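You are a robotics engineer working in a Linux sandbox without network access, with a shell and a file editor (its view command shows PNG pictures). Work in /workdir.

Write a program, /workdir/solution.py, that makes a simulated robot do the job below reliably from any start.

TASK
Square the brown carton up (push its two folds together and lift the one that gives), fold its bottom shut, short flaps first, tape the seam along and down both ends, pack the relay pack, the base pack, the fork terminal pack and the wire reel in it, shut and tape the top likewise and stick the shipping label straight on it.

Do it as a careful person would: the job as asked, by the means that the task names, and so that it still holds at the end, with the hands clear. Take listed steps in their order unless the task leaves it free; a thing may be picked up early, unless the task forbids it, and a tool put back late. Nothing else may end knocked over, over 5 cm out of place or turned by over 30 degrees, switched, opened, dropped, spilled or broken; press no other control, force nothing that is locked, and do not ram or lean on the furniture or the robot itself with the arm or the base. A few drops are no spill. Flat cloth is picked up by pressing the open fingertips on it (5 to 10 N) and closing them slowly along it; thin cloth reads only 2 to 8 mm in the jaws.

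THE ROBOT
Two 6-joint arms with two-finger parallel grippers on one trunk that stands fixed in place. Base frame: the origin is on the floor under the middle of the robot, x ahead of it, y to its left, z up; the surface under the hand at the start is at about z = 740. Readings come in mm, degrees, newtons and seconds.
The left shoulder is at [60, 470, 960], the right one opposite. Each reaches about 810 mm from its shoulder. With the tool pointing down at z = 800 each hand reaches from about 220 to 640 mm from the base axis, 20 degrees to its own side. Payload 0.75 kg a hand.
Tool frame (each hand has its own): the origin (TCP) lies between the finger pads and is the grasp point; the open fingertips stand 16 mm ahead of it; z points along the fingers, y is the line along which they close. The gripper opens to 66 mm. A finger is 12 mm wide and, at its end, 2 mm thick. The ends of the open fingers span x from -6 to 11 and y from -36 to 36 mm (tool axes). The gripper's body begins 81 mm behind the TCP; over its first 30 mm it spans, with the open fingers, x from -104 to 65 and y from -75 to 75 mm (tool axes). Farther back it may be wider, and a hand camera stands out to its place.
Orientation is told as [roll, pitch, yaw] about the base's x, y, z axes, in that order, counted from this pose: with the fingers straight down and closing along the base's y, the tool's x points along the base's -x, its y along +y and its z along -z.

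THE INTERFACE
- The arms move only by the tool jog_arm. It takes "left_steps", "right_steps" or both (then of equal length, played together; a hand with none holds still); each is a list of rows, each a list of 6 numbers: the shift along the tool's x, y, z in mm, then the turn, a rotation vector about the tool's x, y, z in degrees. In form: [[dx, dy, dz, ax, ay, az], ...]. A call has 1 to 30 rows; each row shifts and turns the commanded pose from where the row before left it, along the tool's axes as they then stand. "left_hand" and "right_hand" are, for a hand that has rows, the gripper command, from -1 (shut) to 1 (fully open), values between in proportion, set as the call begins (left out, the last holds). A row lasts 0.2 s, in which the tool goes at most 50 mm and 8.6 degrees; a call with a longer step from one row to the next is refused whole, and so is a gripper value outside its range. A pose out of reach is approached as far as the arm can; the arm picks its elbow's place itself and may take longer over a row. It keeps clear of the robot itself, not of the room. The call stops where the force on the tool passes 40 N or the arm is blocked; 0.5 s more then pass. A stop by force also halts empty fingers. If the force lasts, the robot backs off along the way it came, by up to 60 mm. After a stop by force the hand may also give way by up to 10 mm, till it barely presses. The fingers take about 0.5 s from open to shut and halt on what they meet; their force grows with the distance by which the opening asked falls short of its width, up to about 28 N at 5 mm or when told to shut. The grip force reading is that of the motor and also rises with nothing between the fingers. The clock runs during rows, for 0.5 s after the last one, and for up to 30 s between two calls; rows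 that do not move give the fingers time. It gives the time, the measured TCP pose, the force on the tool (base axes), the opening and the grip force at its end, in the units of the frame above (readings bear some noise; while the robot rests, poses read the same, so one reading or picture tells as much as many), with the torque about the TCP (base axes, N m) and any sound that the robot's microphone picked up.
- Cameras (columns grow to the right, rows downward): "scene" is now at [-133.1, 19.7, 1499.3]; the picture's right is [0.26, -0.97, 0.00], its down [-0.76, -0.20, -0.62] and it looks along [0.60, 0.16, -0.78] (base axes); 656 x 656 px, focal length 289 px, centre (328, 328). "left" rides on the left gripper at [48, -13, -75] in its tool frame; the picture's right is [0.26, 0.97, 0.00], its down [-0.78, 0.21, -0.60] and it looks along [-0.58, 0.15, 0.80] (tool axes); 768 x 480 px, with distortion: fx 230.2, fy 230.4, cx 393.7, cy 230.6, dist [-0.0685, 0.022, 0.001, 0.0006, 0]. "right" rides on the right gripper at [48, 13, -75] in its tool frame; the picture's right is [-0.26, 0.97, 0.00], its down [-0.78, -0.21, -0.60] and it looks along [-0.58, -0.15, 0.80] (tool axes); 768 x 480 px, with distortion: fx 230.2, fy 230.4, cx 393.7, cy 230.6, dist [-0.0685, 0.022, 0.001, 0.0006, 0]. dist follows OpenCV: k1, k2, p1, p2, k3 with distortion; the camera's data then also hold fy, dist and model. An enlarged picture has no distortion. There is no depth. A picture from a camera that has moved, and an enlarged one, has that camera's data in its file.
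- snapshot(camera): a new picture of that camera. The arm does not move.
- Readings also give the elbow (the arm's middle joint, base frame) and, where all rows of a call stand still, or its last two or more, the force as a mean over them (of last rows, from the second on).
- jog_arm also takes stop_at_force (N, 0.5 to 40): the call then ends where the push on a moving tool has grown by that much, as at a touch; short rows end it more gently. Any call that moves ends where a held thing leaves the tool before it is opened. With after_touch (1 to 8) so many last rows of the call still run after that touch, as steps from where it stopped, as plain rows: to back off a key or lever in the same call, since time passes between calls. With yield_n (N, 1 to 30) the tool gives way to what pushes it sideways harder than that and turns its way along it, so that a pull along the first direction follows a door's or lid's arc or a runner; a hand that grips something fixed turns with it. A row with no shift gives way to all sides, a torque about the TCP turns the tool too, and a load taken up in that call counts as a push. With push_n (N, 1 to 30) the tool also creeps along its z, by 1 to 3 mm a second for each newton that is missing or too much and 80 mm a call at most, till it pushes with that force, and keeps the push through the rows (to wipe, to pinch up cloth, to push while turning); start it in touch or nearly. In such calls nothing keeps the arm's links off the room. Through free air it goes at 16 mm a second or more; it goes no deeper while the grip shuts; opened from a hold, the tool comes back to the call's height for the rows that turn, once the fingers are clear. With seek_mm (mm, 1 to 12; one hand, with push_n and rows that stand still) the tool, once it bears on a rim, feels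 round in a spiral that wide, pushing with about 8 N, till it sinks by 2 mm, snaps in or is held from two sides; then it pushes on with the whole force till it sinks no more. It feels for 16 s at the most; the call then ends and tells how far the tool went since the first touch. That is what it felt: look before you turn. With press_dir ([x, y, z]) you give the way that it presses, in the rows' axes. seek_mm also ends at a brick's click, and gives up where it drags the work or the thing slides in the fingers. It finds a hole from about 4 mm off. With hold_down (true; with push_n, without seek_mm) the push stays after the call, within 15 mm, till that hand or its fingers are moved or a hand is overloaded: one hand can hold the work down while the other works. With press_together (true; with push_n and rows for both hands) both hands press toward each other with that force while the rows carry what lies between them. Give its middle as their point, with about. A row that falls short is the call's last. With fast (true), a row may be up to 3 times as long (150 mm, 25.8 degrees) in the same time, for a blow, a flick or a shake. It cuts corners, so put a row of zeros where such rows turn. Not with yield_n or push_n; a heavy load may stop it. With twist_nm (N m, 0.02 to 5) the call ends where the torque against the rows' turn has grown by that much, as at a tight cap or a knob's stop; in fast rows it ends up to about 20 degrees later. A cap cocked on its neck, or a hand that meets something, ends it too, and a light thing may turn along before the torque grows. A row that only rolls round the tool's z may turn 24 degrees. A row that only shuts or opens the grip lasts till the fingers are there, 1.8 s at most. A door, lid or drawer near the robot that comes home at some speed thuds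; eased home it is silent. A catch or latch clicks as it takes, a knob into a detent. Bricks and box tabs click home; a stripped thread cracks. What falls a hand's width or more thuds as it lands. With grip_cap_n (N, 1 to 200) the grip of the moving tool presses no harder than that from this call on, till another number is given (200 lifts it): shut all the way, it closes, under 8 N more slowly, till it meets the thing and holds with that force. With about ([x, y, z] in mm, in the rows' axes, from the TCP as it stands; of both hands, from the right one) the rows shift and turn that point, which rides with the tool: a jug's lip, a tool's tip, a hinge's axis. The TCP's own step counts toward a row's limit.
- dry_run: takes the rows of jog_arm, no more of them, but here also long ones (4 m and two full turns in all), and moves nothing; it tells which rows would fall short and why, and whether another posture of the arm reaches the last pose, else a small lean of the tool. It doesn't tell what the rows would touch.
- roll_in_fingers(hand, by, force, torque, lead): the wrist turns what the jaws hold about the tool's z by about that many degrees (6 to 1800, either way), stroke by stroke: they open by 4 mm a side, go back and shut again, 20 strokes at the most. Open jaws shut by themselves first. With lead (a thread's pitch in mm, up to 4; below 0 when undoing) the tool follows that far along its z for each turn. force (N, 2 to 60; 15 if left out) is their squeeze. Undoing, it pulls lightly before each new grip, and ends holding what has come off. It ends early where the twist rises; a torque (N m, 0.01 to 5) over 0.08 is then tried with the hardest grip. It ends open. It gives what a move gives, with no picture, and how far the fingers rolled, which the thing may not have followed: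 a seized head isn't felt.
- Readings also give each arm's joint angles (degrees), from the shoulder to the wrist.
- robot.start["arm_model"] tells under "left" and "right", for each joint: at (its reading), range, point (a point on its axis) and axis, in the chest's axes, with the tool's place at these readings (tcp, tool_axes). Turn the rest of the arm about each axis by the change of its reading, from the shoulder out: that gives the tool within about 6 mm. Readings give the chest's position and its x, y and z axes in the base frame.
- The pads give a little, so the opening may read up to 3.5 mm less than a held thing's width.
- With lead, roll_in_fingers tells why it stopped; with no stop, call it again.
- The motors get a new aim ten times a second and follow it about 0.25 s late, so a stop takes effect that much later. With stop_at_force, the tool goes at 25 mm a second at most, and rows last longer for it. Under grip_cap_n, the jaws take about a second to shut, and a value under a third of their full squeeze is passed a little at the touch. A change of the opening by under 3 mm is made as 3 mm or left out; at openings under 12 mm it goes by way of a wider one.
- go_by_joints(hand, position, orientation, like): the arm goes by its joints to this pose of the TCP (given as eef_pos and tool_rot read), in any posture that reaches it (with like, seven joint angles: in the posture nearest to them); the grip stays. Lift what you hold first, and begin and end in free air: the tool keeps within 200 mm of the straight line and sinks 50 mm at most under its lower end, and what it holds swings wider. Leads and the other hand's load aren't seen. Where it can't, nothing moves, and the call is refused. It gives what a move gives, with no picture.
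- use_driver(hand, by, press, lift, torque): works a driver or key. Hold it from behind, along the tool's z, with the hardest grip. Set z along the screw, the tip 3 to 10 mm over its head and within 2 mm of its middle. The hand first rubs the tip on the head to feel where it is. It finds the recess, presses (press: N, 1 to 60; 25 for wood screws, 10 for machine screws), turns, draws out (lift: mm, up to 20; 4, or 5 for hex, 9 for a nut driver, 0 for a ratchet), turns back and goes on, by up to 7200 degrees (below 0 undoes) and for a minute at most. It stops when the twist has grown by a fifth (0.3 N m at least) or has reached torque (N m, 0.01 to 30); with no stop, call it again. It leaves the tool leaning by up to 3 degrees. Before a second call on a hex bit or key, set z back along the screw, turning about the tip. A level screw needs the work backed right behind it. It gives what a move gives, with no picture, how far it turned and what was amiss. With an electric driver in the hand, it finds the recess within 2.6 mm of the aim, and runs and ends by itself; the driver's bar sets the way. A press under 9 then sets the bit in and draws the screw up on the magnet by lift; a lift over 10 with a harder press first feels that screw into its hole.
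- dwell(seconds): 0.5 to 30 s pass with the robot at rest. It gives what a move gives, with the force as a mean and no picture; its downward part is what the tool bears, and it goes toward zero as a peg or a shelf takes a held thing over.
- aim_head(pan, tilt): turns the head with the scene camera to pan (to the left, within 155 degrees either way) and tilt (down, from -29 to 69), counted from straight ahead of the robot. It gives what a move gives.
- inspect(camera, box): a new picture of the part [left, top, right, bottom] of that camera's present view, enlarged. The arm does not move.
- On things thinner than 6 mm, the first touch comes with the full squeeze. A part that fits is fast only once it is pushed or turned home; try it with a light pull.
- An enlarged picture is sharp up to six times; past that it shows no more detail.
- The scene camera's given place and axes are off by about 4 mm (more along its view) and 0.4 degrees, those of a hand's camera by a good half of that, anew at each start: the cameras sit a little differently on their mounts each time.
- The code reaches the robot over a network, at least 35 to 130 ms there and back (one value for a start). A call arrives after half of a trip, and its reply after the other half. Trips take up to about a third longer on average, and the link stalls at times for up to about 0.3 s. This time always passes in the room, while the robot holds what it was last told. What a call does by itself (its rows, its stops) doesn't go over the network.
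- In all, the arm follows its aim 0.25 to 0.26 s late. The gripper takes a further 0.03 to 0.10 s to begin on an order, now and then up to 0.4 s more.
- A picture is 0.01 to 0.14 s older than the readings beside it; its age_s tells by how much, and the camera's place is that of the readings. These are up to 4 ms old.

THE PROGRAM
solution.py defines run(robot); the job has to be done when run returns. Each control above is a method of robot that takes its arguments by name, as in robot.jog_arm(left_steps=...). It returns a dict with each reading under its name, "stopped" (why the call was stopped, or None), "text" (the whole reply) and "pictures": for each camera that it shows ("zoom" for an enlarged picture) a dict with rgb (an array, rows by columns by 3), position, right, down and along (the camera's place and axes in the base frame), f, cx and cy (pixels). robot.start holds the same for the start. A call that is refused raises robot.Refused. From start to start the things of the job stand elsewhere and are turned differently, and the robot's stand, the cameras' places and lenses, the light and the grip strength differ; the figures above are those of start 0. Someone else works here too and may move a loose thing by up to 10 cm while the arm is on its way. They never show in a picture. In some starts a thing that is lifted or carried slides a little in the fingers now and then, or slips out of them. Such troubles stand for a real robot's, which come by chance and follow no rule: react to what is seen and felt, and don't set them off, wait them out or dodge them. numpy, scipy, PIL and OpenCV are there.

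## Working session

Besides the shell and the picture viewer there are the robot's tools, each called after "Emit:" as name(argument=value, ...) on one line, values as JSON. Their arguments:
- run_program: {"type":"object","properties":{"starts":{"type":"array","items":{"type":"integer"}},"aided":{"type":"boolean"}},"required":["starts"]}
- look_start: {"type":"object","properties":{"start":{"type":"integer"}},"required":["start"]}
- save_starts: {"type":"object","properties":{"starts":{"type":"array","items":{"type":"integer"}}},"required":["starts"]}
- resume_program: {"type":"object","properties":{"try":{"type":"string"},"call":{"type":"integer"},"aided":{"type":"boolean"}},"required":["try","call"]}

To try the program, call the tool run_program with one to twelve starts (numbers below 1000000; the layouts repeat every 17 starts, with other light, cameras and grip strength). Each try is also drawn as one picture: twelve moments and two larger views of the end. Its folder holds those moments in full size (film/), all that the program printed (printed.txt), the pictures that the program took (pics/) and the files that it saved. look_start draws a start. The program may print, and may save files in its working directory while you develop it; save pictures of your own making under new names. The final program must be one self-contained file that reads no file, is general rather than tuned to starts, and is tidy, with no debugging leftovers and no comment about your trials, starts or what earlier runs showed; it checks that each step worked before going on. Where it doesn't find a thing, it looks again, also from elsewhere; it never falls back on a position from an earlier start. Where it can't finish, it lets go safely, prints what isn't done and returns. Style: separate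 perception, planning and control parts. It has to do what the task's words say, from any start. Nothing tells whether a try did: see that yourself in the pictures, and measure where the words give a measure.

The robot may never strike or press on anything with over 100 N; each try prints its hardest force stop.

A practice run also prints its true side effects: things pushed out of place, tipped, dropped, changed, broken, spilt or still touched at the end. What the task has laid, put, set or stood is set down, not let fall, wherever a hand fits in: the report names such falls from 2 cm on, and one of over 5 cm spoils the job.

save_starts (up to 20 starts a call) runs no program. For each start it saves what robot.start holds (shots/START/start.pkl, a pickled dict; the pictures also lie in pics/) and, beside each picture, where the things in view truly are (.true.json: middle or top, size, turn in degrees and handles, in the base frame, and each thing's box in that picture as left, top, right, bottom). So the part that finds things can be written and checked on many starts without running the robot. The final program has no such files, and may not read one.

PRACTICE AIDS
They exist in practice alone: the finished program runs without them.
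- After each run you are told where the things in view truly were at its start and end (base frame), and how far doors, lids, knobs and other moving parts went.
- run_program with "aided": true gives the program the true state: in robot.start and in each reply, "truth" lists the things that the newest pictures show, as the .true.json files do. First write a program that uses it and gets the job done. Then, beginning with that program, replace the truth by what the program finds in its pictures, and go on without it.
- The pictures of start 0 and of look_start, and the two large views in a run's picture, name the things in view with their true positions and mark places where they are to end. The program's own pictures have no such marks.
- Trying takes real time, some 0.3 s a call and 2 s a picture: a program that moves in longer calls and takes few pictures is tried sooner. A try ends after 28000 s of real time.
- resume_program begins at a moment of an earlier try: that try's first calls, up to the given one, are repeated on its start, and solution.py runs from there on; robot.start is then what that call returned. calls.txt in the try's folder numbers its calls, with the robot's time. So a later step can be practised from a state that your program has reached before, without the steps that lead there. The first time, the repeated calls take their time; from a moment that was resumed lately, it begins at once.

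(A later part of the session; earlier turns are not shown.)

```bash
cd /workdir; sed -n 1180,1720p solution.py
```

```text
def rolling_paths(start, goal, half_gap, rolls, slope, toe=0):
    """The hands come in, squeeze the carton between them, roll it in the air, set it down and go off."""
    high = shift(z=TABLE + ROLLING_HEIGHT - goal[2, 3]) @ goal

    def stage(frame, up, roll, slope, out=0, force=0):
        return squeezing(frame @ shift(z=up), half_gap + out, roll, slope, toe, force)

    coming = [stage(start, 90, rolls[0], slope, 25), stage(start, 0, rolls[0], slope, 14)]
    carrying = [(start, 0, rolls[0], slope), (start, 85, rolls[0], 0),
                *((high, 0, roll, 0) for roll in steps(*rolls, 45)),
                (goal, 25, rolls[1], 10), (goal, -3, rolls[1], 12)]
    rolling = [stage(*carrying[0]), *(stage(*place, force=SQUEEZE) for place in carrying)]
    going = [stage(goal, up, rolls[1], 12 + up / 8, out) for out, up in ((0, -3), (16, 3), (35, 90))]
    return by_hand(coming), by_hand(rolling), by_hand(going)


def standing_up_paths(sleeve, goal):
    """The lower fingertips bear on the middle of the short walls; the upper ones keep the carton from folding up."""
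    start = sleeve.pose @ shift(*sleeve_middle(sleeve.rise)[:3, 3]) @ shift(z=27)
    return rolling_paths(start, goal.middle @ rz(90) @ shift(27), HALF_LENGTH + CARD + 1, (-90, 0), 13, 3)


def turning_over_paths(carton, goal):
    return rolling_paths(carton.middle @ shift(z=-24), goal.middle @ shift(z=24), HALF_WIDTH + CARD + 1, (-158, 22), 11)


def short_flap_paths(rim):
    """Both hands push the short flaps in and sink astride the end walls, which bends the flaps far past level."""
    way = ((-52, 95, 0), (-52, 56, 0), (4, 42, 0), (2, 10, 0), (4, -32, 4))
    hinge = HALF_LENGTH + CARD / 2
    return {hand: [Press(rim @ from_side(hand, (side * (inward - hinge), -side * 16, up - SHORT_HINGE_DROP), 77),
                         -push * Z) for inward, up, push in way] for hand, side in SIDE.items()}


def short_flap_bend(rim, pose, opening):
    """How far a hand astride an end wall has its flap bent."""
    return 90 + bearing(rim[2, 3] - SHORT_HINGE_DROP + CARD - pose[2, 3], opening - CARD)


def long_flap_pinches(is_crosswise):
    """The hands in the frames of their long flaps. On a crosswise carton they keep to their own ends."""
    if is_crosswise:
        return {"left": pointing((-50, 0, 44), (0.55, 0, -1), -X), "right": pointing((50, 0, 44), (-0.1, 0, -1), X)}
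    return dict.fromkeys(SIDE, pointing((0, 0, 44), -Z, -X))


def carrying_paths(carton, goal):
    """Each hand takes a long flap by its edge; they carry the carton to its goal, and bend the flaps as it asks."""
    is_crosswise = abs(yaw_of(carton.pose)) > 45
    pinches = long_flap_pinches(is_crosswise)
    first, last = np.minimum([carton.long_flaps, goal.long_flaps], 0 if is_crosswise else HANDS_APART)

    def stage(spot, angles, up=0, back=0):
        rim = carton._replace(pose=on_table(*spot)).rim
        hinge = HALF_WIDTH + CARD / 2
        return {hand: rim @ shift(0, side * hinge, up) @ rx(side * angle) @ shift(z=back) @ pinches[hand]
                for (hand, side), angle in zip(SIDE.items(), angles)}

    start, end = spot_of(carton.pose), spot_of(goal.pose)
    carrying = [stage(spot, first, 16) for spot in np.linspace(start, end, 8) if length(end - start) > 1]
    bending = [stage(end, angles, -2) for angles in np.linspace(first, last, 6)]
    return by_hand([stage(start, first, back=55), stage(start, first), *carrying, *bending, stage(end, last, back=55)])


def on_long_flap(rim, hand, angle, radius, off, slope, camera_side=-Z):
    """A hand that stands off the outer face of its long flap, at a radius from the hinge."""
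    inward, up = radius * sin(angle) - off * cos(angle), radius * cos(angle) + off * sin(angle)
    return rim @ from_side(hand, (0, SIDE[hand] * (HALF_WIDTH + CARD / 2 - inward), up), slope, camera_side)


def long_flap_paths(carton):
    """The right hand folds its flap against the left one as a prop, then clamps that edge while the left one folds."""
    rim, across = carton.rim, carton.rim[:3, 1]
    is_creased = carton.long_flaps[0] > 30
    left_start, right_start = np.minimum(carton.long_flaps, (0, 35 * is_creased))
    prop = -10 if is_creased else 20
    left = functools.partial(on_long_flap, rim, "left")

    def right(angle, off=2):
        return on_long_flap(rim, "right", angle, 52 + angle / 15, off, 50 + angle / 5, -X) @ shift(y=-33)

    def push(angle):
        return CREASE_FORCE * cos(angle) * across

    def weight(angle):
        return -CREASE_FORCE * max(0, sin(angle)) * Z

    stages = [(left(left_start / 2, 95, 60 - left_start / 2, 25), right(right_start, 30) @ shift(z=-90)),
              (left(left_start / 2, prop + 10, 30 - left_start / 2, 25), right(right_start, 20)),
              (left(left_start, prop, 5, 25), right(right_start, 4))]
    stages += [(Press(left(min(0, left_start + 0.7 * (angle - right_start)), prop, 4, 25), -push(angle)),
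                Press(right(angle), push(angle) + weight(angle))) for angle in steps(right_start, 90, 15)]
    clamp = Press(right(90), -8 * Z)
    stages += [(left(left_start / 2, radius, 25, 25), clamp) for radius in (prop, 62)]
    if not is_creased:
        stages += [(left(left_start / 2, 62, 6, 25), clamp)]
        stages += [(Press(left(angle, 62 + angle / 10, 4 + angle / 12, 25 + angle / 9),
                          weight(angle) - push(0.8 * angle)),
                    Press(right(90), push(0.8 * angle) - 8 * Z)) for angle in steps(0, 88, 15)]
    return {hand: list(path) for hand, path in zip(SIDE, zip(*stages))}


def holding_path(rim):
    """The left hand follows its creased flap's edge down with its pads, and ends across the seam on both flaps."""
    def on_edge(angle, up):
        return on_long_flap(rim @ shift(-52), "left", 90, FLAP * sin(angle) + angle / 6, FLAP * cos(angle) + up,
                            27 - angle / 10)

    return [shift(*rim[:3, 0] * 30) @ on_edge(32, 22), on_edge(35, 16),
            *(Press(on_edge(angle, 10), -np.interp(angle, (40, 60, 80), (0, 2, 4)) * Z) for angle in range(40, 81, 10)),
            Press(on_edge(90, 12), -12 * Z)]


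# ----------------------------------------------------------------------------------------------
# Planning: the tape gun
# ----------------------------------------------------------------------------------------------

GUN_WIDTH, GUN_WEIGHT, ROLLER_FORCE = 21, 4.2, 3.8
GUN_CREEP = 13  # It is set down head first and slides forward as it levels out.
ROLLER_OVERSEEN = 4  # From steeply above, the roller seems this much lower than it is.
GUN_CLOUD = np.vstack([GUN_WITH_TAPE[:, ::3].reshape(-1, 3),
                       *(np.linspace((75, 35, z), (150, -42, z), 7) for z in (-24, 0, 24))])
Stroke = namedtuple("Stroke", "coming rolling going give")


def on_gun_handle(lean):
    """The handle lies on the finger pads; any deeper in the hand it would twist."""
    return shift(-49, -16, -1) @ ry(180 - lean) @ TIPS_FROM_TCP


GUN_TAKEN, GUN_HANGING = on_gun_handle(8), on_gun_handle(35)


def rolling_gun(rim, x, up, trail, y=0):
    """The gun upright with its roller at a place along the seam, and its handle leaned toward the near end."""
    return rim @ shift(x, y, up) @ ry(-trail) @ pointing((0, 0, 0), -Y, -Z) @ shift(*-ROLLER)


def gun_beside(carton):
    return rolling_gun(carton.pose, -10, 200, 0, -190)


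def over_far_end(rim):
    return place(rim, (HALF_LENGTH + 10, 0, 50))


def showing_gun(roller, camera):
    """The gun upright and edge-on to the camera, so that its side plate does not hide the tape."""
    ahead, left, _ = roller - camera[:3, 3]
    return rolling_gun(shift(*roller) @ rz(math.degrees(math.atan2(left, ahead)) + 3), 0, 0, 0)


def tape_strokes(rim, hold, aside=0, stray=0):
    """The roller goes up the far wall, along the seam in two stretches, and down the near wall.

    The gun gives by turning in the fingers, which takes its roller down on the far wall and ahead on the top.
    The push on the far wall makes the roller stray to the left, and it swings back on its way to the near wall.
    """
    end, top, ahead = HALF_LENGTH + CARD + ROLLER_RADIUS, CARD / 2 + ROLLER_RADIUS, rim[:3, 0]
    on_top = 58, -(ROLLER_FORCE + 0.6) * Z, -Z - 0.85 * ahead

    def hand(x, up, trail):
        left = np.interp(x, (-end, -HALF_LENGTH, 58, 95, end - 4), (-0.1 * stray, -1.5 - 0.55 * stray,
                                                                   -2 - 0.8 * stray, -3.5 - 0.8 * stray, -4.5))
        return rolling_gun(rim, x, up, trail, left + aside) @ hold

    def stroke(trail, push, give, *parts):
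        coming, rolling, going = ([hand(x, up, trail) for x, up in part] for part in parts)
        return Stroke(coming, [Press(pose, push) for pose in rolling], going, give)

    return {"far end": stroke(0, -ROLLER_FORCE * ahead, 0.2 * Z - ahead, [(end + 14, 45), (end + 14, -44)],
                              [(end - 4, -43), (end - 4, -5)], [(end + 8, -4), (end + 5, 36)]),
            "first stretch": stroke(*on_top, [(98, 40)], [(96, top - 6), (60, top - 6)], []),
            "second stretch": stroke(*on_top, [], [(58, top - 12), (-HALF_LENGTH, top - 12)], []),
            "near end": stroke(68, ROLLER_FORCE * ahead, ahead, [(-end - 16, 20), (-end - 16, -16)],
                               [(-end, -18), (-end, -44)], [(-end - 14, -36), (-end - 10, 50)])}


def steadying_path(rim):
    """The left hand leaves the seam and presses beside it, so that the roller does not shift the carton."""
    over = [on_long_flap(rim @ shift(x), "left", 90, radius, off, slope)
            for x, radius, off, slope in ((-52, 85, 30, 22), (-5, 25, 30, 30), (-5, 25, 11, 30))]
    return [*over[:-1], Press(over[-1], -10 * Z)]


# ----------------------------------------------------------------------------------------------
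# Planning: packing and labelling
# ----------------------------------------------------------------------------------------------

# Two layers in the middle leave room at the ends for the short flaps to be creased.
Berth = namedtuple("Berth", "position lean slack least_share")
PACKING = {"relay pack": Berth((-26, -5, 5), -8, 11, 0.004),
           "base pack": Berth((36, -5, 5), -8, 25, 0.01),
           "fork terminal pack": Berth((0, 27, 42), 0, 13, 0.03),
           "wire reel": Berth((0, -37, 42), -12, 6.5, 0.015)}
OVER_FLAPS = 205

LABEL_PINCH = pointing((2, 8, 0), (cos(25), 0, -sin(25)), -Y) @ ry(52) @ TIPS_FROM_TCP
LABEL_PLACE = shift(0, 29, CARD / 2)


def in_berth(carton, x, y, z):
    """An item across the carton, tilted so that the hand above it clears the short flaps."""
    return carton.pose @ shift(x, y, z) @ ry((np.clip(x, -24, 24) - x) / 2) @ rz(-90)


def lowering_path(name, thing, carton):
    """An item comes down a little outside its berth, clear of its neighbour, and then closes up to it."""
    (x, y, z), lean, *_ = PACKING[name]
    way = [(x / 2, y, OVER_FLAPS), (1.25 * x, 1.17 * y, z + 55), (1.25 * x, 1.17 * y, z + 8), (x, y, z + 4), (x, y, z)]
    path = [in_berth(carton, *position) @ item_hold(thing, 0, lean) for position in way]
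    return [*path[:-1], Press(path[-1], -2 * Z)]


def flap_room(carton):
    return Thing(carton.pose @ shift(z=125), (2 * HALF_LENGTH, 2 * HALF_WIDTH + 104, 50))


def plan_packing(name, thing, carton, obstacles):
    """The left hand's grasp on an item, and its way from there into the item's berth."""
    lean, lowering = PACKING[name].lean, lowering_path(name, thing, carton)
    if carton.holds(thing.pose):
        grasp = in_berth(carton, *carton.local(thing.pose)) @ item_hold(thing, 0, lean)
        return grasp, [shift(z=50) @ grasp, *lowering[1:]]
    plans = []
    for cost, *angles in item_grasps("left", thing, obstacles, lean + np.array([0, -7, 7, -14]), (0, -10, 10)):
        grasp = thing.pose @ item_hold(thing, *angles)
        path = [grasp, shift(z=OVER_FLAPS - 15) @ grasp, *lowering]
        if path_margin("left", best_posture("left", path), path) > 8:
            room = clearance(poses_along(path[:2]), hand_cloud(66), [flap_room(carton)])
            plans.append((cost + abs(angles[1] - lean) / 3 + max(0, 12 - room), grasp, path[1:]))
    if not plans:
        raise Setback(f"the {name} cannot be taken where it lies")
    return min(plans, key=lambda plan: plan[0])[1:]


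def peeling_path(label):
    """The left hand takes the label by its overhanging end and draws it up and off."""
    way = ((30, 30, 70), (22, 30, 6), (0, 0, 2), (10, 0, 32), (50, 0, 115), (70, 0, 150))
    return [label @ shift(2 - LABEL_LENGTH / 2 - back, aside, FEEDER_HEIGHT + up) @ LABEL_PINCH
            for back, aside, up in way]


def laying_path(carton):
    """The label's hanging end touches down first; the hand then keeps it taut, and at last slips out from under it."""
    taut = LABEL_LENGTH - 2
    way = [(92, 120), (92, 85), *((math.sqrt(taut ** 2 - up ** 2), up) for up in (64, 48, 32, 18)),
           (152, 22), (175, 90)]
    return [carton.rim @ LABEL_PLACE @ shift(LABEL_LENGTH / 2 - back, 0, up) @ LABEL_PINCH for back, up in way]


def dabbing_path(label):
    """The open fingertips press the label down along its length."""
    touches = [label @ from_side("left", (x, 0, 2), 55) for x in (20, 0, -20)]
    return [waypoint for touch in touches
            for waypoint in (shift(z=14) @ touch, touch, Press(touch, -8 * Z), touch, shift(z=14) @ touch)]


# ----------------------------------------------------------------------------------------------
# Planning: where on the table each piece of work is done
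# ----------------------------------------------------------------------------------------------

ORIGIN = on_table(0, 0, 0)
CARTON_CLOUD = place(ORIGIN, box_cloud(2 * (np.array([HALF_LENGTH, HALF_WIDTH, HALF_HEIGHT]) + CARD)))


def hand_poses(*paths_by_hand):
    return [(hand, pose) for paths in paths_by_hand for hand, path in paths.items() for pose in poses_along(path, 40)]


def swept(poses, below=math.inf):
    cloud = np.vstack([place(pose, hand_cloud(50)) for _, pose in poses])
    return cloud[cloud[:, 2] < TABLE + below]


def best_place(wish, leeway, clouds, obstacles, poses=(), reserved=()):
    """The place near a wished one where work that is planned about the origin has room and is in reach.

    The work may pass through `reserved` space, but the carton is not to be left standing in it.
    """
    cloud = np.unique(np.round(np.vstack(clouds) / 6), axis=0) * 6
    pairs = [(cloud, thing) for thing in obstacles] + [(CARTON_CLOUD, thing) for thing in reserved]
    least, best = math.inf, None
    for offset in sorted(block(*leeway), key=lambda offset: length(offset * (1.5, 1, 3))):
        cost, there = length(offset * (1.5, 1, 3)), on_table(*wish + offset, -TABLE)
        if cost > least:
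            break
        cost += max([0, *(-spare_reach(hand, there @ pose) for hand, pose in poses)])
        for points, thing in pairs:
            cost += max(0, 22 - clearance([there], points, [thing])) ** 2 / 4 if cost < least else 0
        if cost < least:
            least, best = cost, there @ ORIGIN
    return best


def squaring_place(bench, obstacles):
    lying = place(ORIGIN, np.vstack([lattice((-128, 128), (-262, 112), (8, 8)),
                                     lattice((-128, 128), (-245, 113), (70, 70))]))
    overbent = place(ORIGIN @ shift(y=HALF_LENGTH) @ rx(180 - WALL_OVERBEND), lattice((-126, 126), (0, 150), (0, 0)))
    coming, _, _ = standing_up_paths(Sleeve(ORIGIN, 82), Carton(ORIGIN, False, OPEN))
    hands = swept(hand_poses(closing_in_paths(Sleeve(ORIGIN, FLAT_RISE)), lifting_paths(ORIGIN, 40), coming), 100)
    return best_place((bench.near + 115, -10, 0), (range(-40, 21, 10), range(-80, 41, 10), [0]),
                      [lying, overbent, hands], obstacles)


def standing_place(bench, obstacles):
    """A place with room for the carton to be turned round."""
    turning = place(ORIGIN, drum(0, 0, math.hypot(HALF_LENGTH, HALF_WIDTH) + 4, (0, 35, 70), 36))
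    return best_place((bench.near + 100, -20, -90), (range(-16, 17, 8), range(-30, 31, 10), [0]), [turning], obstacles)


def room_for_hand(pose):
    """Boxes around the half open fingers and the gripper's body."""
    return [Thing(pose @ shift(x, 0, z), size) for x, z, size in (
        (2, -48, (32, 84, 48)), (0, -127, (50, 150, 79)), (-20, -151, (170, 44, 54)), (0, -250, (70, 70, 100)))]


def sealing_place(carton, bench, obstacles, label):
    carton = carton._replace(pose=ORIGIN)
    taping = hand_poses(*({"right": sum(stroke[:3], [])} for stroke in tape_strokes(carton.rim, GUN_HANGING).values()))
    folding = hand_poses(long_flap_paths(carton), {"left": holding_path(carton.rim)})
    gun = [place(pose @ inverse(GUN_HANGING), GUN_CLOUD) for _, pose in taping]
    clouds = [CARTON_CLOUD, swept(taping + folding), *gun]
    reserved = []
    if carton.is_upright:
        reserved = [box for pose in peeling_path(label)[1:3] for box in room_for_hand(pose)]
    else:
        clouds.append(swept(hand_poses(turning_over_paths(carton, carton)[0]), 100))
    return best_place((bench.near + 108, -55, -21), (range(-16, 17, 8), range(-90, 61, 10), (-5, 0, 5)),
                      clouds, obstacles, taping + folding, reserved)


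def packing_place(bench, fixed, items):
    carton = Carton(ORIGIN, True, OPEN)
    reaching = hand_poses(*({"left": lowering_path(name, thing, carton)[1:]} for name, thing in items.items()))
    flaps = place(flap_room(carton).pose, box_cloud(flap_room(carton).size))
    hands = swept(hand_poses(turning_over_paths(carton, carton)[2]), 100)
    over_items = [Thing(thing.pose @ shift(z=130), (130, 150, 100)) for thing in items.values()]
    return best_place((bench.near + 108, 0, 0), (range(-16, 17, 8), range(-50, 41, 10), [0]),
                      [CARTON_CLOUD, flaps, hands], fixed + list(items.values()) + over_items, reaching)




# ----------------------------------------------------------------------------------------------
# Control
# ----------------------------------------------------------------------------------------------

FRICTION_LAG = np.array([0.2, 0.22, 0.17, 0.12, 0.11, 0.28])
LAG_PER_TORQUE = 0.067
SAG_PER_TORQUE = np.array([0, 0.161, 0.148, 0.39, 0.43, 0])
JOINT_YIELD = np.degrees(1 / np.array([60, 250, 220, 25, 37, 12]))
PARKED = np.array([-8.0, -25, 105, 0, 85, 0])
HEAD_PAN, HEAD_TILT = -8, 54
FAST, BRISK, SLOW, CREEP = 35, 18, 8, 4


class Arm:
    """What is known of one arm: where it is meant to be, what it was told, and how its readings err."""

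    def __init__(self, hand, reading):
        self.hand = hand
        self.offset = np.zeros(6)
        self.trim = np.zeros(6)
        self.contact = np.zeros(3)
        self.load = (0, np.zeros(3))
        self.taken_at = None
        self.update(reading)
        self.adopt_reading()

    def update(self, reading):
        turn = Rotation.from_euler("xyz", reading[f"{self.hand}_tool_rot"], degrees=True).as_matrix()
        self.tcp = make_pose(reading[f"{self.hand}_eef_pos"], turn) @ ry(180)
        self.read_joints = np.delete(reading[f"{self.hand}_joint angles"], 2)
        self.opening = reading[f"{self.hand}_opening"]

    def adopt_reading(self):
        self.goal, self.force, self.sent, self.fallen_short = self.joints, np.zeros(3), self.stopped_command(), 0

    def stopped_command(self):
        """A stop leaves the arm where it is, with a command that still makes up for its sag."""
        return self.command(self.joints - self.trim, np.zeros(3), 0)

    def unload(self):
        self.contact, self.load, self.taken_at = np.zeros(3), (0, np.zeros(3)), None

    @property
    def is_holding(self):
        return self.taken_at is not None

    @property
    def joints(self):
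        return self.read_joints + self.offset

    @property
    def pose(self):
        return hand_pose(self.hand, self.joints)

    @property
    def aim(self):
        return hand_pose(self.hand, self.goal)

    def free_aim(self):
        """The aim, moved along the force to where the hand was held up."""
        way = self.force / max(length(self.force), 1e-9)
        return shift(*way * (way @ (place(self.pose, self.contact) - place(self.aim, self.contact)))) @ self.aim

    def shortfall(self):
        return length(place(self.pose, self.contact) - place(self.free_aim(), self.contact))

    def command(self, joints, force, direction):
        """The TCP pose to ask for, so that the soft joints get to their angles and press with a force."""
        give = JOINT_YIELD * (lever_arms(self.hand, joints, self.contact) @ force
                              + lever_arms(self.hand, joints, self.load[1]) @ Z * self.load[0])
        weight = weight_torques(self.hand, joints)
        lag = (FRICTION_LAG + LAG_PER_TORQUE * np.abs(weight)) * direction
        asked = joints - self.offset + self.trim + give + lag - SAG_PER_TORQUE * weight
        return hand_pose(self.hand, asked) @ inverse(TIPS_FROM_TCP)

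    def commands(self, track, start):
        """The TCP poses for a track of joint angles and forces, ending at rest."""
        poses, direction = [], np.zeros(6)
        for joints, force in track:
            direction = np.clip(direction + (joints - start) / 0.12, -1, 1)
            poses.append(self.command(joints, force, direction))
            start = joints
        return poses + [poses[-1], self.command(*track[-1], 0)]


class Robot:
    """Moves the hands to true poses and takes pictures with true camera poses."""

    def __init__(self, link):
        self.link = link
        self.arms = {hand: Arm(hand, link.start) for hand in SIDE}
        self.lenses = {}
        self.mounts = {}

    def call(self, tool, **arguments):
        reply = getattr(self.link, tool)(**arguments)
        if "left_eef_pos" in reply:
            for arm in self.arms.values():
                arm.update(reply)
        return reply

    def wait(self, seconds):
        self.call("dwell", seconds=seconds)

    def start_cameras(self):
        self.call("aim_head", pan=HEAD_PAN, tilt=HEAD_TILT)
        for name in ("scene", "left", "right"):
            picture = self.call("snapshot", camera=name)["pictures"][name]
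            carrier = self.arms[name].tcp @ TIPS_FROM_TCP if name in SIDE else np.eye(4)
            self.mounts[name] = inverse(carrier) @ camera_pose(picture)
            self.lenses[name] = View(picture, camera_pose(picture))
        self.lenses["scene"].cast = self.lenses["scene"].table_colours()

    def adopt_calibration(self, mounts, offsets, sightings):
        self.mounts = mounts
        for hand, arm in self.arms.items():
            arm.offset, arm.goal = arm.offset + offsets[hand], arm.goal + offsets[hand]
            self.lenses[hand].cast = np.median([view.table_colours() for name, _, view in sightings if name == hand], 0)

    def aim_head(self, pan, tilt):
        lens = self.lenses["scene"]
        correction = inverse(lens.camera) @ self.mounts["scene"]
        self.call("aim_head", pan=pan, tilt=tilt)
        lens.camera = camera_pose(self.call("snapshot", camera="scene")["pictures"]["scene"])
        self.mounts["scene"] = lens.camera @ correction

    @contextlib.contextmanager
    def head_turned(self):
        self.aim_head(HEAD_PAN + 10, HEAD_TILT + 10)
        try:
            yield
        finally:
            self.aim_head(HEAD_PAN, HEAD_TILT)

    def look(self, name, points):
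        """An enlarged view, by one camera, of the region that some points span."""
        camera = (self.arms[name].pose if name in SIDE else np.eye(4)) @ self.mounts[name]
        lens = self.lenses[name]
        pixels = lens.pixels(np.reshape(points, (-1, 3)), camera)
        size = np.array(lens.rgb.shape[1::-1])
        low = np.clip(pixels.min(0), 0, size - 60)
        high = np.clip(pixels.max(0), low + 60, size)
        reply = self.call("inspect", camera=name, box=[int(edge) for edge in (*low, *high)])
        return View(reply["pictures"]["zoom"], camera, lens.cast)

    def follow(self, tracks, grip=None, starts=None, **options):
        """Plays tracks of equal length and returns what was heard on the way."""
        poses = {hand: self.arms[hand].commands(track, starts[hand] if starts else self.arms[hand].goal)
                 for hand, track in tracks.items()}
        for hand, width in (grip or {}).items():
            options[f"{hand}_hand"] = width / 33 - 1
            if width:
                self.arms[hand].unload()
        heard = ""
        while any(poses.values()):
            poses = split_long_rows({hand: [self.arms[hand].sent, *path] for hand, path in poses.items()})
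            rows = {f"{hand}_steps": [step_between(*pair).tolist() for pair in itertools.pairwise(path[:31])]
                    for hand, path in poses.items()}
            reply = self.call("jog_arm", **rows, **options)
            short = re.search(r"out of reach.*?row (\d+)", reply["text"])
            played = int(short[1]) if short else 30
            for hand, path in poses.items():
                self.arms[hand].sent = path[:played + 1][-1]
            played = min(played, self.check_reply(reply, tracks))
            poses = {hand: path[played + 1:] for hand, path in poses.items()}
            heard += "".join(line for line in reply["text"].splitlines() if line.startswith("heard"))
        for hand, track in tracks.items():
            self.arms[hand].goal, self.arms[hand].force = track[-1]
        return heard

    def check_reply(self, reply, moved):
        """How many rows were played. Card that slides out of open fingers stops a call too, but does no harm."""
        stop = reply["stopped"] or ""
        slid_out = re.search(r"row (\d+).*held thing left", stop)
        if slid_out and not any(self.arms[hand].is_holding for hand in moved):
            for arm in self.arms.values():
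                arm.sent = arm.stopped_command()
            return int(slid_out[1]) - 1
        shortfalls = re.findall(r"(left|right) hand out of.*?short by ([\d.]+) mm and ([\d.]+)", reply["text"])
        for hand, *shortfall in shortfalls:
            self.arms[hand].fallen_short += max(map(float, shortfall))
        if stop or any(self.arms[hand].fallen_short > 8 for hand in moved):
            for hand in SIDE if stop else moved:
                self.arms[hand].adopt_reading()
                if slid_out:
                    self.arms[hand].unload()
            if not stop:
                raise OutOfReach("a hand did not get along its way")
            raise Setback("something slipped from the fingers" if slid_out else "a hand was stopped on its way")
        return 30

    def move(self, paths, speed=BRISK, grip=None):
        """Moves hands together in straight lines through their waypoints, by `speed` mm a row."""
        starts = {hand: (self.arms[hand].goal, self.arms[hand].force) for hand in paths}
        return self.follow(straight_tracks(starts, paths, speed), grip)
```

```bash
cd /workdir; sed -n 1720,2100p solution.py
```

```text
        return self.follow(straight_tracks(starts, paths, speed), grip)

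    def sweep(self, hand, joints):
        """Takes a loaded hand gently to another posture, with its point of contact on a straight line."""
        arm = self.arms[hand]
        try:
            self.follow(sweeping_track(hand, arm.goal, joints, arm.contact))
        except OutOfReach:
            for between, _ in sweeping_track(hand, arm.goal, joints, arm.contact)[hand][3:-3:4]:
                with contextlib.suppress(OutOfReach):
                    self.swing(hand, [between], splits=0)
            self.swing(hand, [joints])
        if np.abs(arm.joints - arm.goal).max() > 40:
            arm.adopt_reading()
            raise Setback(f"the {hand} wrist did not turn as planned")

    def leave(self, paths, speed=BRISK, grip=None):
        """Moves hands off what they pressed on, dropping the trim that the load called for."""
        for hand in paths:
            self.arms[hand].trim = np.zeros(6)
        self.move(paths, speed, grip)

    def swing(self, hand, route, splits=2):
        """Moves a hand through sets of joint angles, in smaller steps where a step is refused."""
        arm = self.arms[hand]
        for joints in route:
            arm.trim, arm.force = np.zeros(6), np.zeros(3)
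            tcp = arm.command(joints, arm.force, 0)
            turn = Rotation.from_matrix((tcp @ ry(180))[:3, :3]).as_euler("xyz", degrees=True)
            try:
                reply = self.call("go_by_joints", hand=hand, position=tcp[:3, 3].tolist(), orientation=turn.tolist(),
                                  like=np.insert(joints - arm.offset, 2, 0).tolist())
            except self.link.Refused as refusal:
                if not splits:
                    raise OutOfReach(f"the {hand} arm cannot take up its posture") from refusal
                self.swing(hand, [(arm.goal + joints) / 2, joints], splits - 1)
            else:
                arm.goal, arm.sent, arm.fallen_short = joints, tcp, 0
                self.check_reply(reply, [hand])

    def settle(self, *hands, tolerance=1.5):
        """Trims away what hands have fallen short by, but not along the way in which they press."""
        for _ in range(4):
            arms = [arm for arm in map(self.arms.get, hands) if arm.shortfall() > tolerance]
            if not arms:
                return
            for arm in arms:
                wanted = nearest_posture(arm.hand, arm.free_aim(), arm.goal)
                arm.trim = np.clip(arm.trim + 0.7 * (wanted - arm.joints), -4, 4)
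            self.follow({arm.hand: [(arm.goal, arm.force)] for arm in arms},
                        starts={arm.hand: arm.joints for arm in arms})

    def feel_down(self, hand, height):
        """Lowers the fingertips by small steps onto something, and tells how far above its height they read."""
        arm = self.arms[hand]
        for above in range(4, -21, -4):
            self.move({hand: [shift(z=height + above - arm.aim[2, 3]) @ arm.aim]}, SLOW)
            if arm.pose[2, 3] - arm.aim[2, 3] > 3.5:
                return arm.pose[2, 3] - height
        raise Setback(f"the {hand} hand feels nothing under it")

    def grip(self, widths, squeeze=200):
        tracks = {hand: [(self.arms[hand].goal, self.arms[hand].force)] * (2 if squeeze > 30 else 7)
                  for hand in widths}
        self.follow(tracks, widths, grip_cap_n=squeeze)

    def take(self, hand, what, width, squeeze=200, tolerance=8):
        self.grip({hand: 0}, squeeze)
        if abs(self.arms[hand].opening - width) > tolerance:
            raise Setback(f"the {what} is not between the fingers")
        self.arms[hand].taken_at = self.arms[hand].goal

    def approach(self, paths, above):
        """Swings hands to over the start of their paths, in postures that suit the whole of them."""
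        for hand, path in paths.items():
            joints = best_posture(hand, [raised(pose_of(path[0]), above), *path])
            self.swing(hand, route_between(hand, self.arms[hand].goal, joints, above))

    def lift(self, hands, above, speed=BRISK):
        self.move({hand: [raised(self.arms[hand].aim, above)] for hand in hands}, speed)

    def park(self, *hands):
        """Swings raised hands out of the scene camera's way."""
        for hand in hands or SIDE:
            if length(self.arms[hand].goal - PARKED) > 12:
                self.swing(hand, route_by_parking(self.arms[hand].goal, PARKED))

    def put_back(self, hand):
        """Takes what a hand holds over the carton's height and sets it down where it was taken from."""
        arm = self.arms[hand]
        taken = hand_pose(hand, arm.taken_at)
        if not is_near(arm.aim, shift(z=arm.aim[2, 3] - taken[2, 3]) @ taken, 10, 10):
            clear = TABLE + OVER_FLAPS + length(arm.contact) / 4
            with contextlib.suppress(OutOfReach):
                self.leave({hand: [shift(z=max(1, clear - place(arm.aim, arm.contact)[2])) @ arm.aim]})
            self.sweep(hand, nearest_posture(hand, shift(z=OVER_FLAPS - 15) @ taken, arm.taken_at))
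            self.move({hand: [shift(z=110) @ taken]})
        self.move({hand: [shift(z=2) @ taken]}, SLOW)
        arm.unload()
        self.move({hand: [shift(z=-2) @ taken]}, SLOW)
        self.grip({hand: min(66, arm.opening + 34)})
        self.move({hand: [taken @ shift(z=-45)]})

    def let_go(self, above):
        """Puts back what is held, draws the hands off and parks them, as far as each of these can be done."""
        for hand, arm in self.arms.items():
            for _ in range(2):
                with contextlib.suppress(Setback):
                    if arm.is_holding:
                        self.put_back(hand)
        for hand, arm in self.arms.items():
            for back, up in ((25, 10), (0, 30), (50, 0)):
                with contextlib.suppress(Setback):
                    if lowest_point(arm.aim) < above and not arm.is_holding:
                        self.grip({hand: min(66, arm.opening + 20)})
                        clear = shift(z=up) @ arm.aim @ shift(z=-back)
                        self.leave({hand: [clear, raised(clear, above)]})
                    self.park(hand)
                    break


class Eyes:
    """Takes the pictures in which things are found, and looks again from elsewhere where one is missed."""

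    WHOLE_TABLE = block((200, 760), (-820, 520), (TABLE,))

    def __init__(self, robot):
        self.robot = robot
        self.near_edge = 0

    def overview(self):
        return self.robot.look("scene", self.WHOLE_TABLE)

    def close_up(self, pose, shape, margin, camera="scene"):
        points = place(pose, np.reshape(shape, (-1, 3)))
        return self.robot.look(camera, points[:, None] + block((-margin, margin), (-margin, margin), (0,)))

    def find(self, fit, spot, expected):
        """Fits a thing where it is expected, else where it is spotted, at last with the head turned."""
        def look():
            if expected is not None:
                with contextlib.suppress(Setback):
                    return fit(expected)
            return fit(spot(self.overview()))

        with contextlib.suppress(Setback):
            return look()
        with self.robot.head_turned():
            return look()

    def item_near(self, name, carton, pose, camera="scene"):
        around = carton if carton and carton.holds(pose) else None
        return fit_item(self.close_up(pose, 20 * Z, 85, camera), ITEMS[name], pose, around)

    def item(self, name, gun, carton=None, expected=None):
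        known = shape_of(*place(gun, GUN), *(carton.bodies() if carton else ()))
        return self.find(functools.partial(self.item_near, name, carton),
                         lambda view: spot_item(view, ITEMS[name], known), expected)

    def is_item_at(self, name, carton, pose, hand):
        """A hand over an item may hide it from the scene camera, but then sees it with its own."""
        for camera, slack in (("scene", 3), (hand, 12)):
            with contextlib.suppress(Setback):
                if is_same_place(ITEMS[name], self.item_near(name, carton, pose, camera).pose, pose, slack):
                    return True
        return False

    def fed_label(self, expected=None):
        return self.find(lambda pose: fit_fed_label(self.close_up(pose, FEEDER, 55), pose), spot_feeder, expected)

    def lying_gun(self, expected=None):
        return self.find(lambda pose: fit_lying_gun(self.close_up(pose, GUN, 50), pose), spot_gun, expected)

    def sleeve(self, expected=None):
        def fit(rough):
            return fit_sleeve(self.close_up(rough.pose, sleeve_shape(rough.rise), 60), rough, self.near_edge)

        return self.find(fit, lambda view: spot_sleeve(view, self.near_edge), expected)

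    def bench(self, sleeve):
        bench = find_bench(self.overview(), place(sleeve.pose, FLAT_CARTON))
        self.near_edge = bench.near
        return bench

    def view_of(self, carton):
        return self.close_up(np.eye(4), carton.bodies(), 60)

    def carton(self, expected):
        return self.find(lambda rough: fit_carton(self.view_of(rough), rough, self.near_edge),
                         lambda view: spot_carton(view, expected, self.near_edge), expected)

    def is_label_fed(self, label):
        spots = place(label, block(range(0, 50, 2), range(-30, 31, 2), (FEEDER_HEIGHT,)))
        return colour_share(self.close_up(label, FEEDER, 55), "white", spots) > 0.4


# ----------------------------------------------------------------------------------------------
# The job
# ----------------------------------------------------------------------------------------------

class Job:
    """Each step looks, returns True if its work is seen to be done, and otherwise makes one attempt at it."""

    def __init__(self, link):
        self.robot = Robot(link)
        self.eyes = Eyes(self.robot)
        self.bench = self.label = self.gun = self.gun_home = self.hold = self.sleeve = self.carton = None
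        self.items = {}
        self.attempt = 0
        self.is_far_end_taped = False

    def steps(self):
        return [("looking over the table", self.look_over_table, 3),
                ("making room for the carton", self.make_room, 16),
                ("drawing the carton to the middle", self.draw_carton_in, 7),
                ("squaring the carton up", self.square_up, 6),
                ("standing the carton up", self.stand_carton_up, 4),
                *self.sealing_steps("bottom"),
                ("turning the carton over", self.turn_over, 4),
                ("spreading the top flaps", self.spread_flaps, 5),
                *((f"packing the {name}", functools.partial(self.pack, name), 8) for name in PACKING),
                *self.sealing_steps("top"),
                ("sticking the label on", self.stick_label, 4),
                ("pressing the label down", self.press_label, 3)]

    def sealing_steps(self, end):
        return [(f"placing the carton to shut its {end}", self.place_for_sealing, 5),
                (f"folding the short {end} flaps", self.fold_short_flaps, 5),
                (f"folding the long {end} flaps", self.fold_long_flaps, 4),
                (f"taping the {end}", self.tape, 8)]

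    def persist(self, step, attempts):
        reason = Setback("it did not come out right")
        for attempt in range(attempts):
            self.attempt = attempt
            try:
                if step():
                    return
            except Setback as setback:
                reason = setback
                self.back_off()
        raise reason

    def back_off(self):
        self.robot.let_go(TABLE + 280)

    def is_placed(self, pose, goal):
        return is_near(pose, goal, 10 + 3 * self.attempt, 4 + 2 * self.attempt)

    @property
    def fixed(self):
        return fixtures(self.bench, self.label, self.gun)

    @property
    def obstacles(self):
        return self.fixed + list(self.items.values())

    def look_over_table(self):
        robot, eyes = self.robot, self.eyes
        robot.lift(SIDE, TABLE + 260)
        robot.park()
        robot.start_cameras()
        sleeve = eyes.sleeve()
        self.calibrate_on(sleeve.pose, eyes.bench(sleeve))
        self.sleeve, self.gun, self.label = eyes.sleeve(), eyes.lying_gun(), eyes.fed_label()
        self.bench, self.gun_home = eyes.bench(self.sleeve), self.gun
        self.items = {name: eyes.item(name, self.gun) for name in ITEMS}
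        return True

    def calibrate_on(self, flat, bench):
        robot = self.robot
        region = place(flat, block((-190, 190), (-330, 180), (0,)))
        scene, sightings = robot.look("scene", region), []
        for hand, arm in robot.arms.items():
            for joints in viewing_postures(hand, robot.mounts[hand], region.mean(0), 7):
                robot.swing(hand, route_between(hand, arm.goal, joints, TABLE + 160))
                robot.wait(0.5)
                sightings.append((hand, arm.joints, robot.look(hand, region)))
            robot.park(hand)
        fit, mounts, offsets = calibrate(scene, spot_of(flat), sightings, robot.mounts, bench.near)
        require(fit, "flat carton", 0.4, 0.88 - 0.05 * self.attempt)
        robot.adopt_calibration(mounts, offsets, sightings)

    def find_item(self, name):
        """Looks for an item and tells whether it is where it was thought to be."""
        before = self.items[name].pose
        self.items[name] = self.eyes.item(name, self.gun, self.carton, before)
        return is_same_place(ITEMS[name], self.items[name].pose, before, 3)

    def take_item(self, name, hand, grasp, onward, above, waiting=TABLE + 85):
        robot = self.robot
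        way = way_in(grasp)
        robot.approach({hand: way + onward}, above)
        robot.move({hand: [raised(way[0], waiting)]}, FAST, {hand: 66})
        robot.settle(hand)
        if not self.eyes.is_item_at(name, self.carton, self.items[name].pose, hand):
            raise Setback(f"the {name} was moved")
        robot.move({hand: way}, SLOW)
        robot.take(hand, name, self.items[name].size[1], squeeze=9)

    def make_room(self):
        robot = self.robot
        flat = Thing(self.sleeve.pose @ shift(y=-75), (254, 372, 12))
        for name in sorted(self.items, key=lambda name: -self.items[name].pose[1, 3]):
            others = [thing for other, thing in self.items.items() if other != name]
            if not plan_setting_aside(self.items[name], self.bench, others, self.fixed + [flat]):
                continue
            self.find_item(name)
            plan = plan_setting_aside(self.items[name], self.bench, others, self.fixed + [flat])
            if plan:
                hand, grasp, path = plan
                robot.park(other_hand(hand))
                self.take_item(name, hand, grasp, path, TABLE + 120)
                robot.move({hand: path[:-2]})
                robot.move({hand: path[-2:]}, SLOW)
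                robot.grip({hand: 66})
                robot.move({hand: [path[-1] @ shift(z=-35), raised(path[-1] @ shift(z=-45), TABLE + 130)]})
                self.items[name] = Thing(on_table(*path[-1][:2, 3], 0), self.items[name].size)
                self.find_item(name)
                return False
        robot.park()
        return all([self.find_item(name) for name in self.items])

    def draw_carton_in(self):
        robot = self.robot
        self.sleeve = self.eyes.sleeve(self.sleeve)
        goal = squaring_place(self.bench, self.obstacles)
        if is_near(self.sleeve.pose, goal, 8 + 2 * self.attempt, 2 + self.attempt):
            return True
        way = dragging_way(self.sleeve.pose, dragging_goal(self.sleeve.pose, goal, self.obstacles), self.obstacles)
        paths = dragging_paths(way)
        robot.approach(paths, TABLE + 120)
        robot.move(part_of(paths, 0, 1), grip=dict.fromkeys(paths, 66))
        errors = {hand: robot.feel_down(hand, path[1].pose[2, 3]) for hand, path in paths.items()}
        robot.move(part_of(corrected(paths, errors), 1), SLOW)
        robot.lift(paths, TABLE + 150)
        self.sleeve = self.sleeve._replace(pose=way[-1])
        return False

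    def square_up(self):
        self.sleeve = self.eyes.sleeve(self.sleeve)
        if self.sleeve.rise > 74:
            return True
        if self.attempt:
            self.persist(self.draw_carton_in, 7)
        self.lift_fold(self.sleeve)
        self.sleeve = self.eyes.sleeve(self.sleeve._replace(rise=35))
        if self.sleeve.rise < 20:
            raise Setback("the fold did not stay up")
        self.bend_past_square(self.sleeve)
        return False

    def lift_fold(self, sleeve):
        """Fingertips that bear hard on the table would stick there, so its height is felt first."""
        robot = self.robot
        closing, ajar = closing_in_paths(sleeve), Sleeve(sleeve.pose, max(AJAR, sleeve.rise))
        lifting, flat = lifting_paths(*ajar), closing_in_paths(Sleeve(sleeve.pose, FLAT_RISE))
        robot.approach({hand: flat[hand][:1] + closing[hand] + lifting[hand] for hand in SIDE}, TABLE + 190)
        robot.move(part_of(flat, 0, 1), grip=dict.fromkeys(SIDE, 50))
        robot.settle(*SIDE)
        errors = {hand: robot.feel_down(hand, path[-1].pose[2, 3]) for hand, path in flat.items()}
        closing, lifting = corrected(closing, errors), corrected(lifting, errors)
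        robot.move(part_of(closing, 0, 1), SLOW)
        robot.settle(*SIDE)
        robot.move(closing, CREEP)
        for push in (17, 23, 29):
            robot.move(corrected(by_hand([pushing_folds(*ajar, push)]), errors), CREEP)
            if has_given(self.eyes.close_up(ajar.pose, sleeve_shape(ajar.rise), 50), ajar):
                break
        else:
            robot.move({hand: path[:1:-1] for hand, path in closing.items()}, CREEP)
            raise Setback("neither fold gives")
        robot.move(lifting, 6)
        robot.wait(12)
        robot.move({"left": [Press(lifting["left"][-1].pose, -3 * Z)],
                    "right": [shift(*sleeve.pose[:3, 1] * -130) @ robot.arms["right"].aim]}, 10)

    def bend_past_square(self, sleeve):
        """Card springs back, so the walls are held well past upright until their creases have set."""
        robot, left = self.robot, self.robot.arms["left"]
        rising = [astride_fold(*sleeve) @ shift(z=-45), astride_fold(*sleeve), *raising_path(*sleeve, 96)]
```

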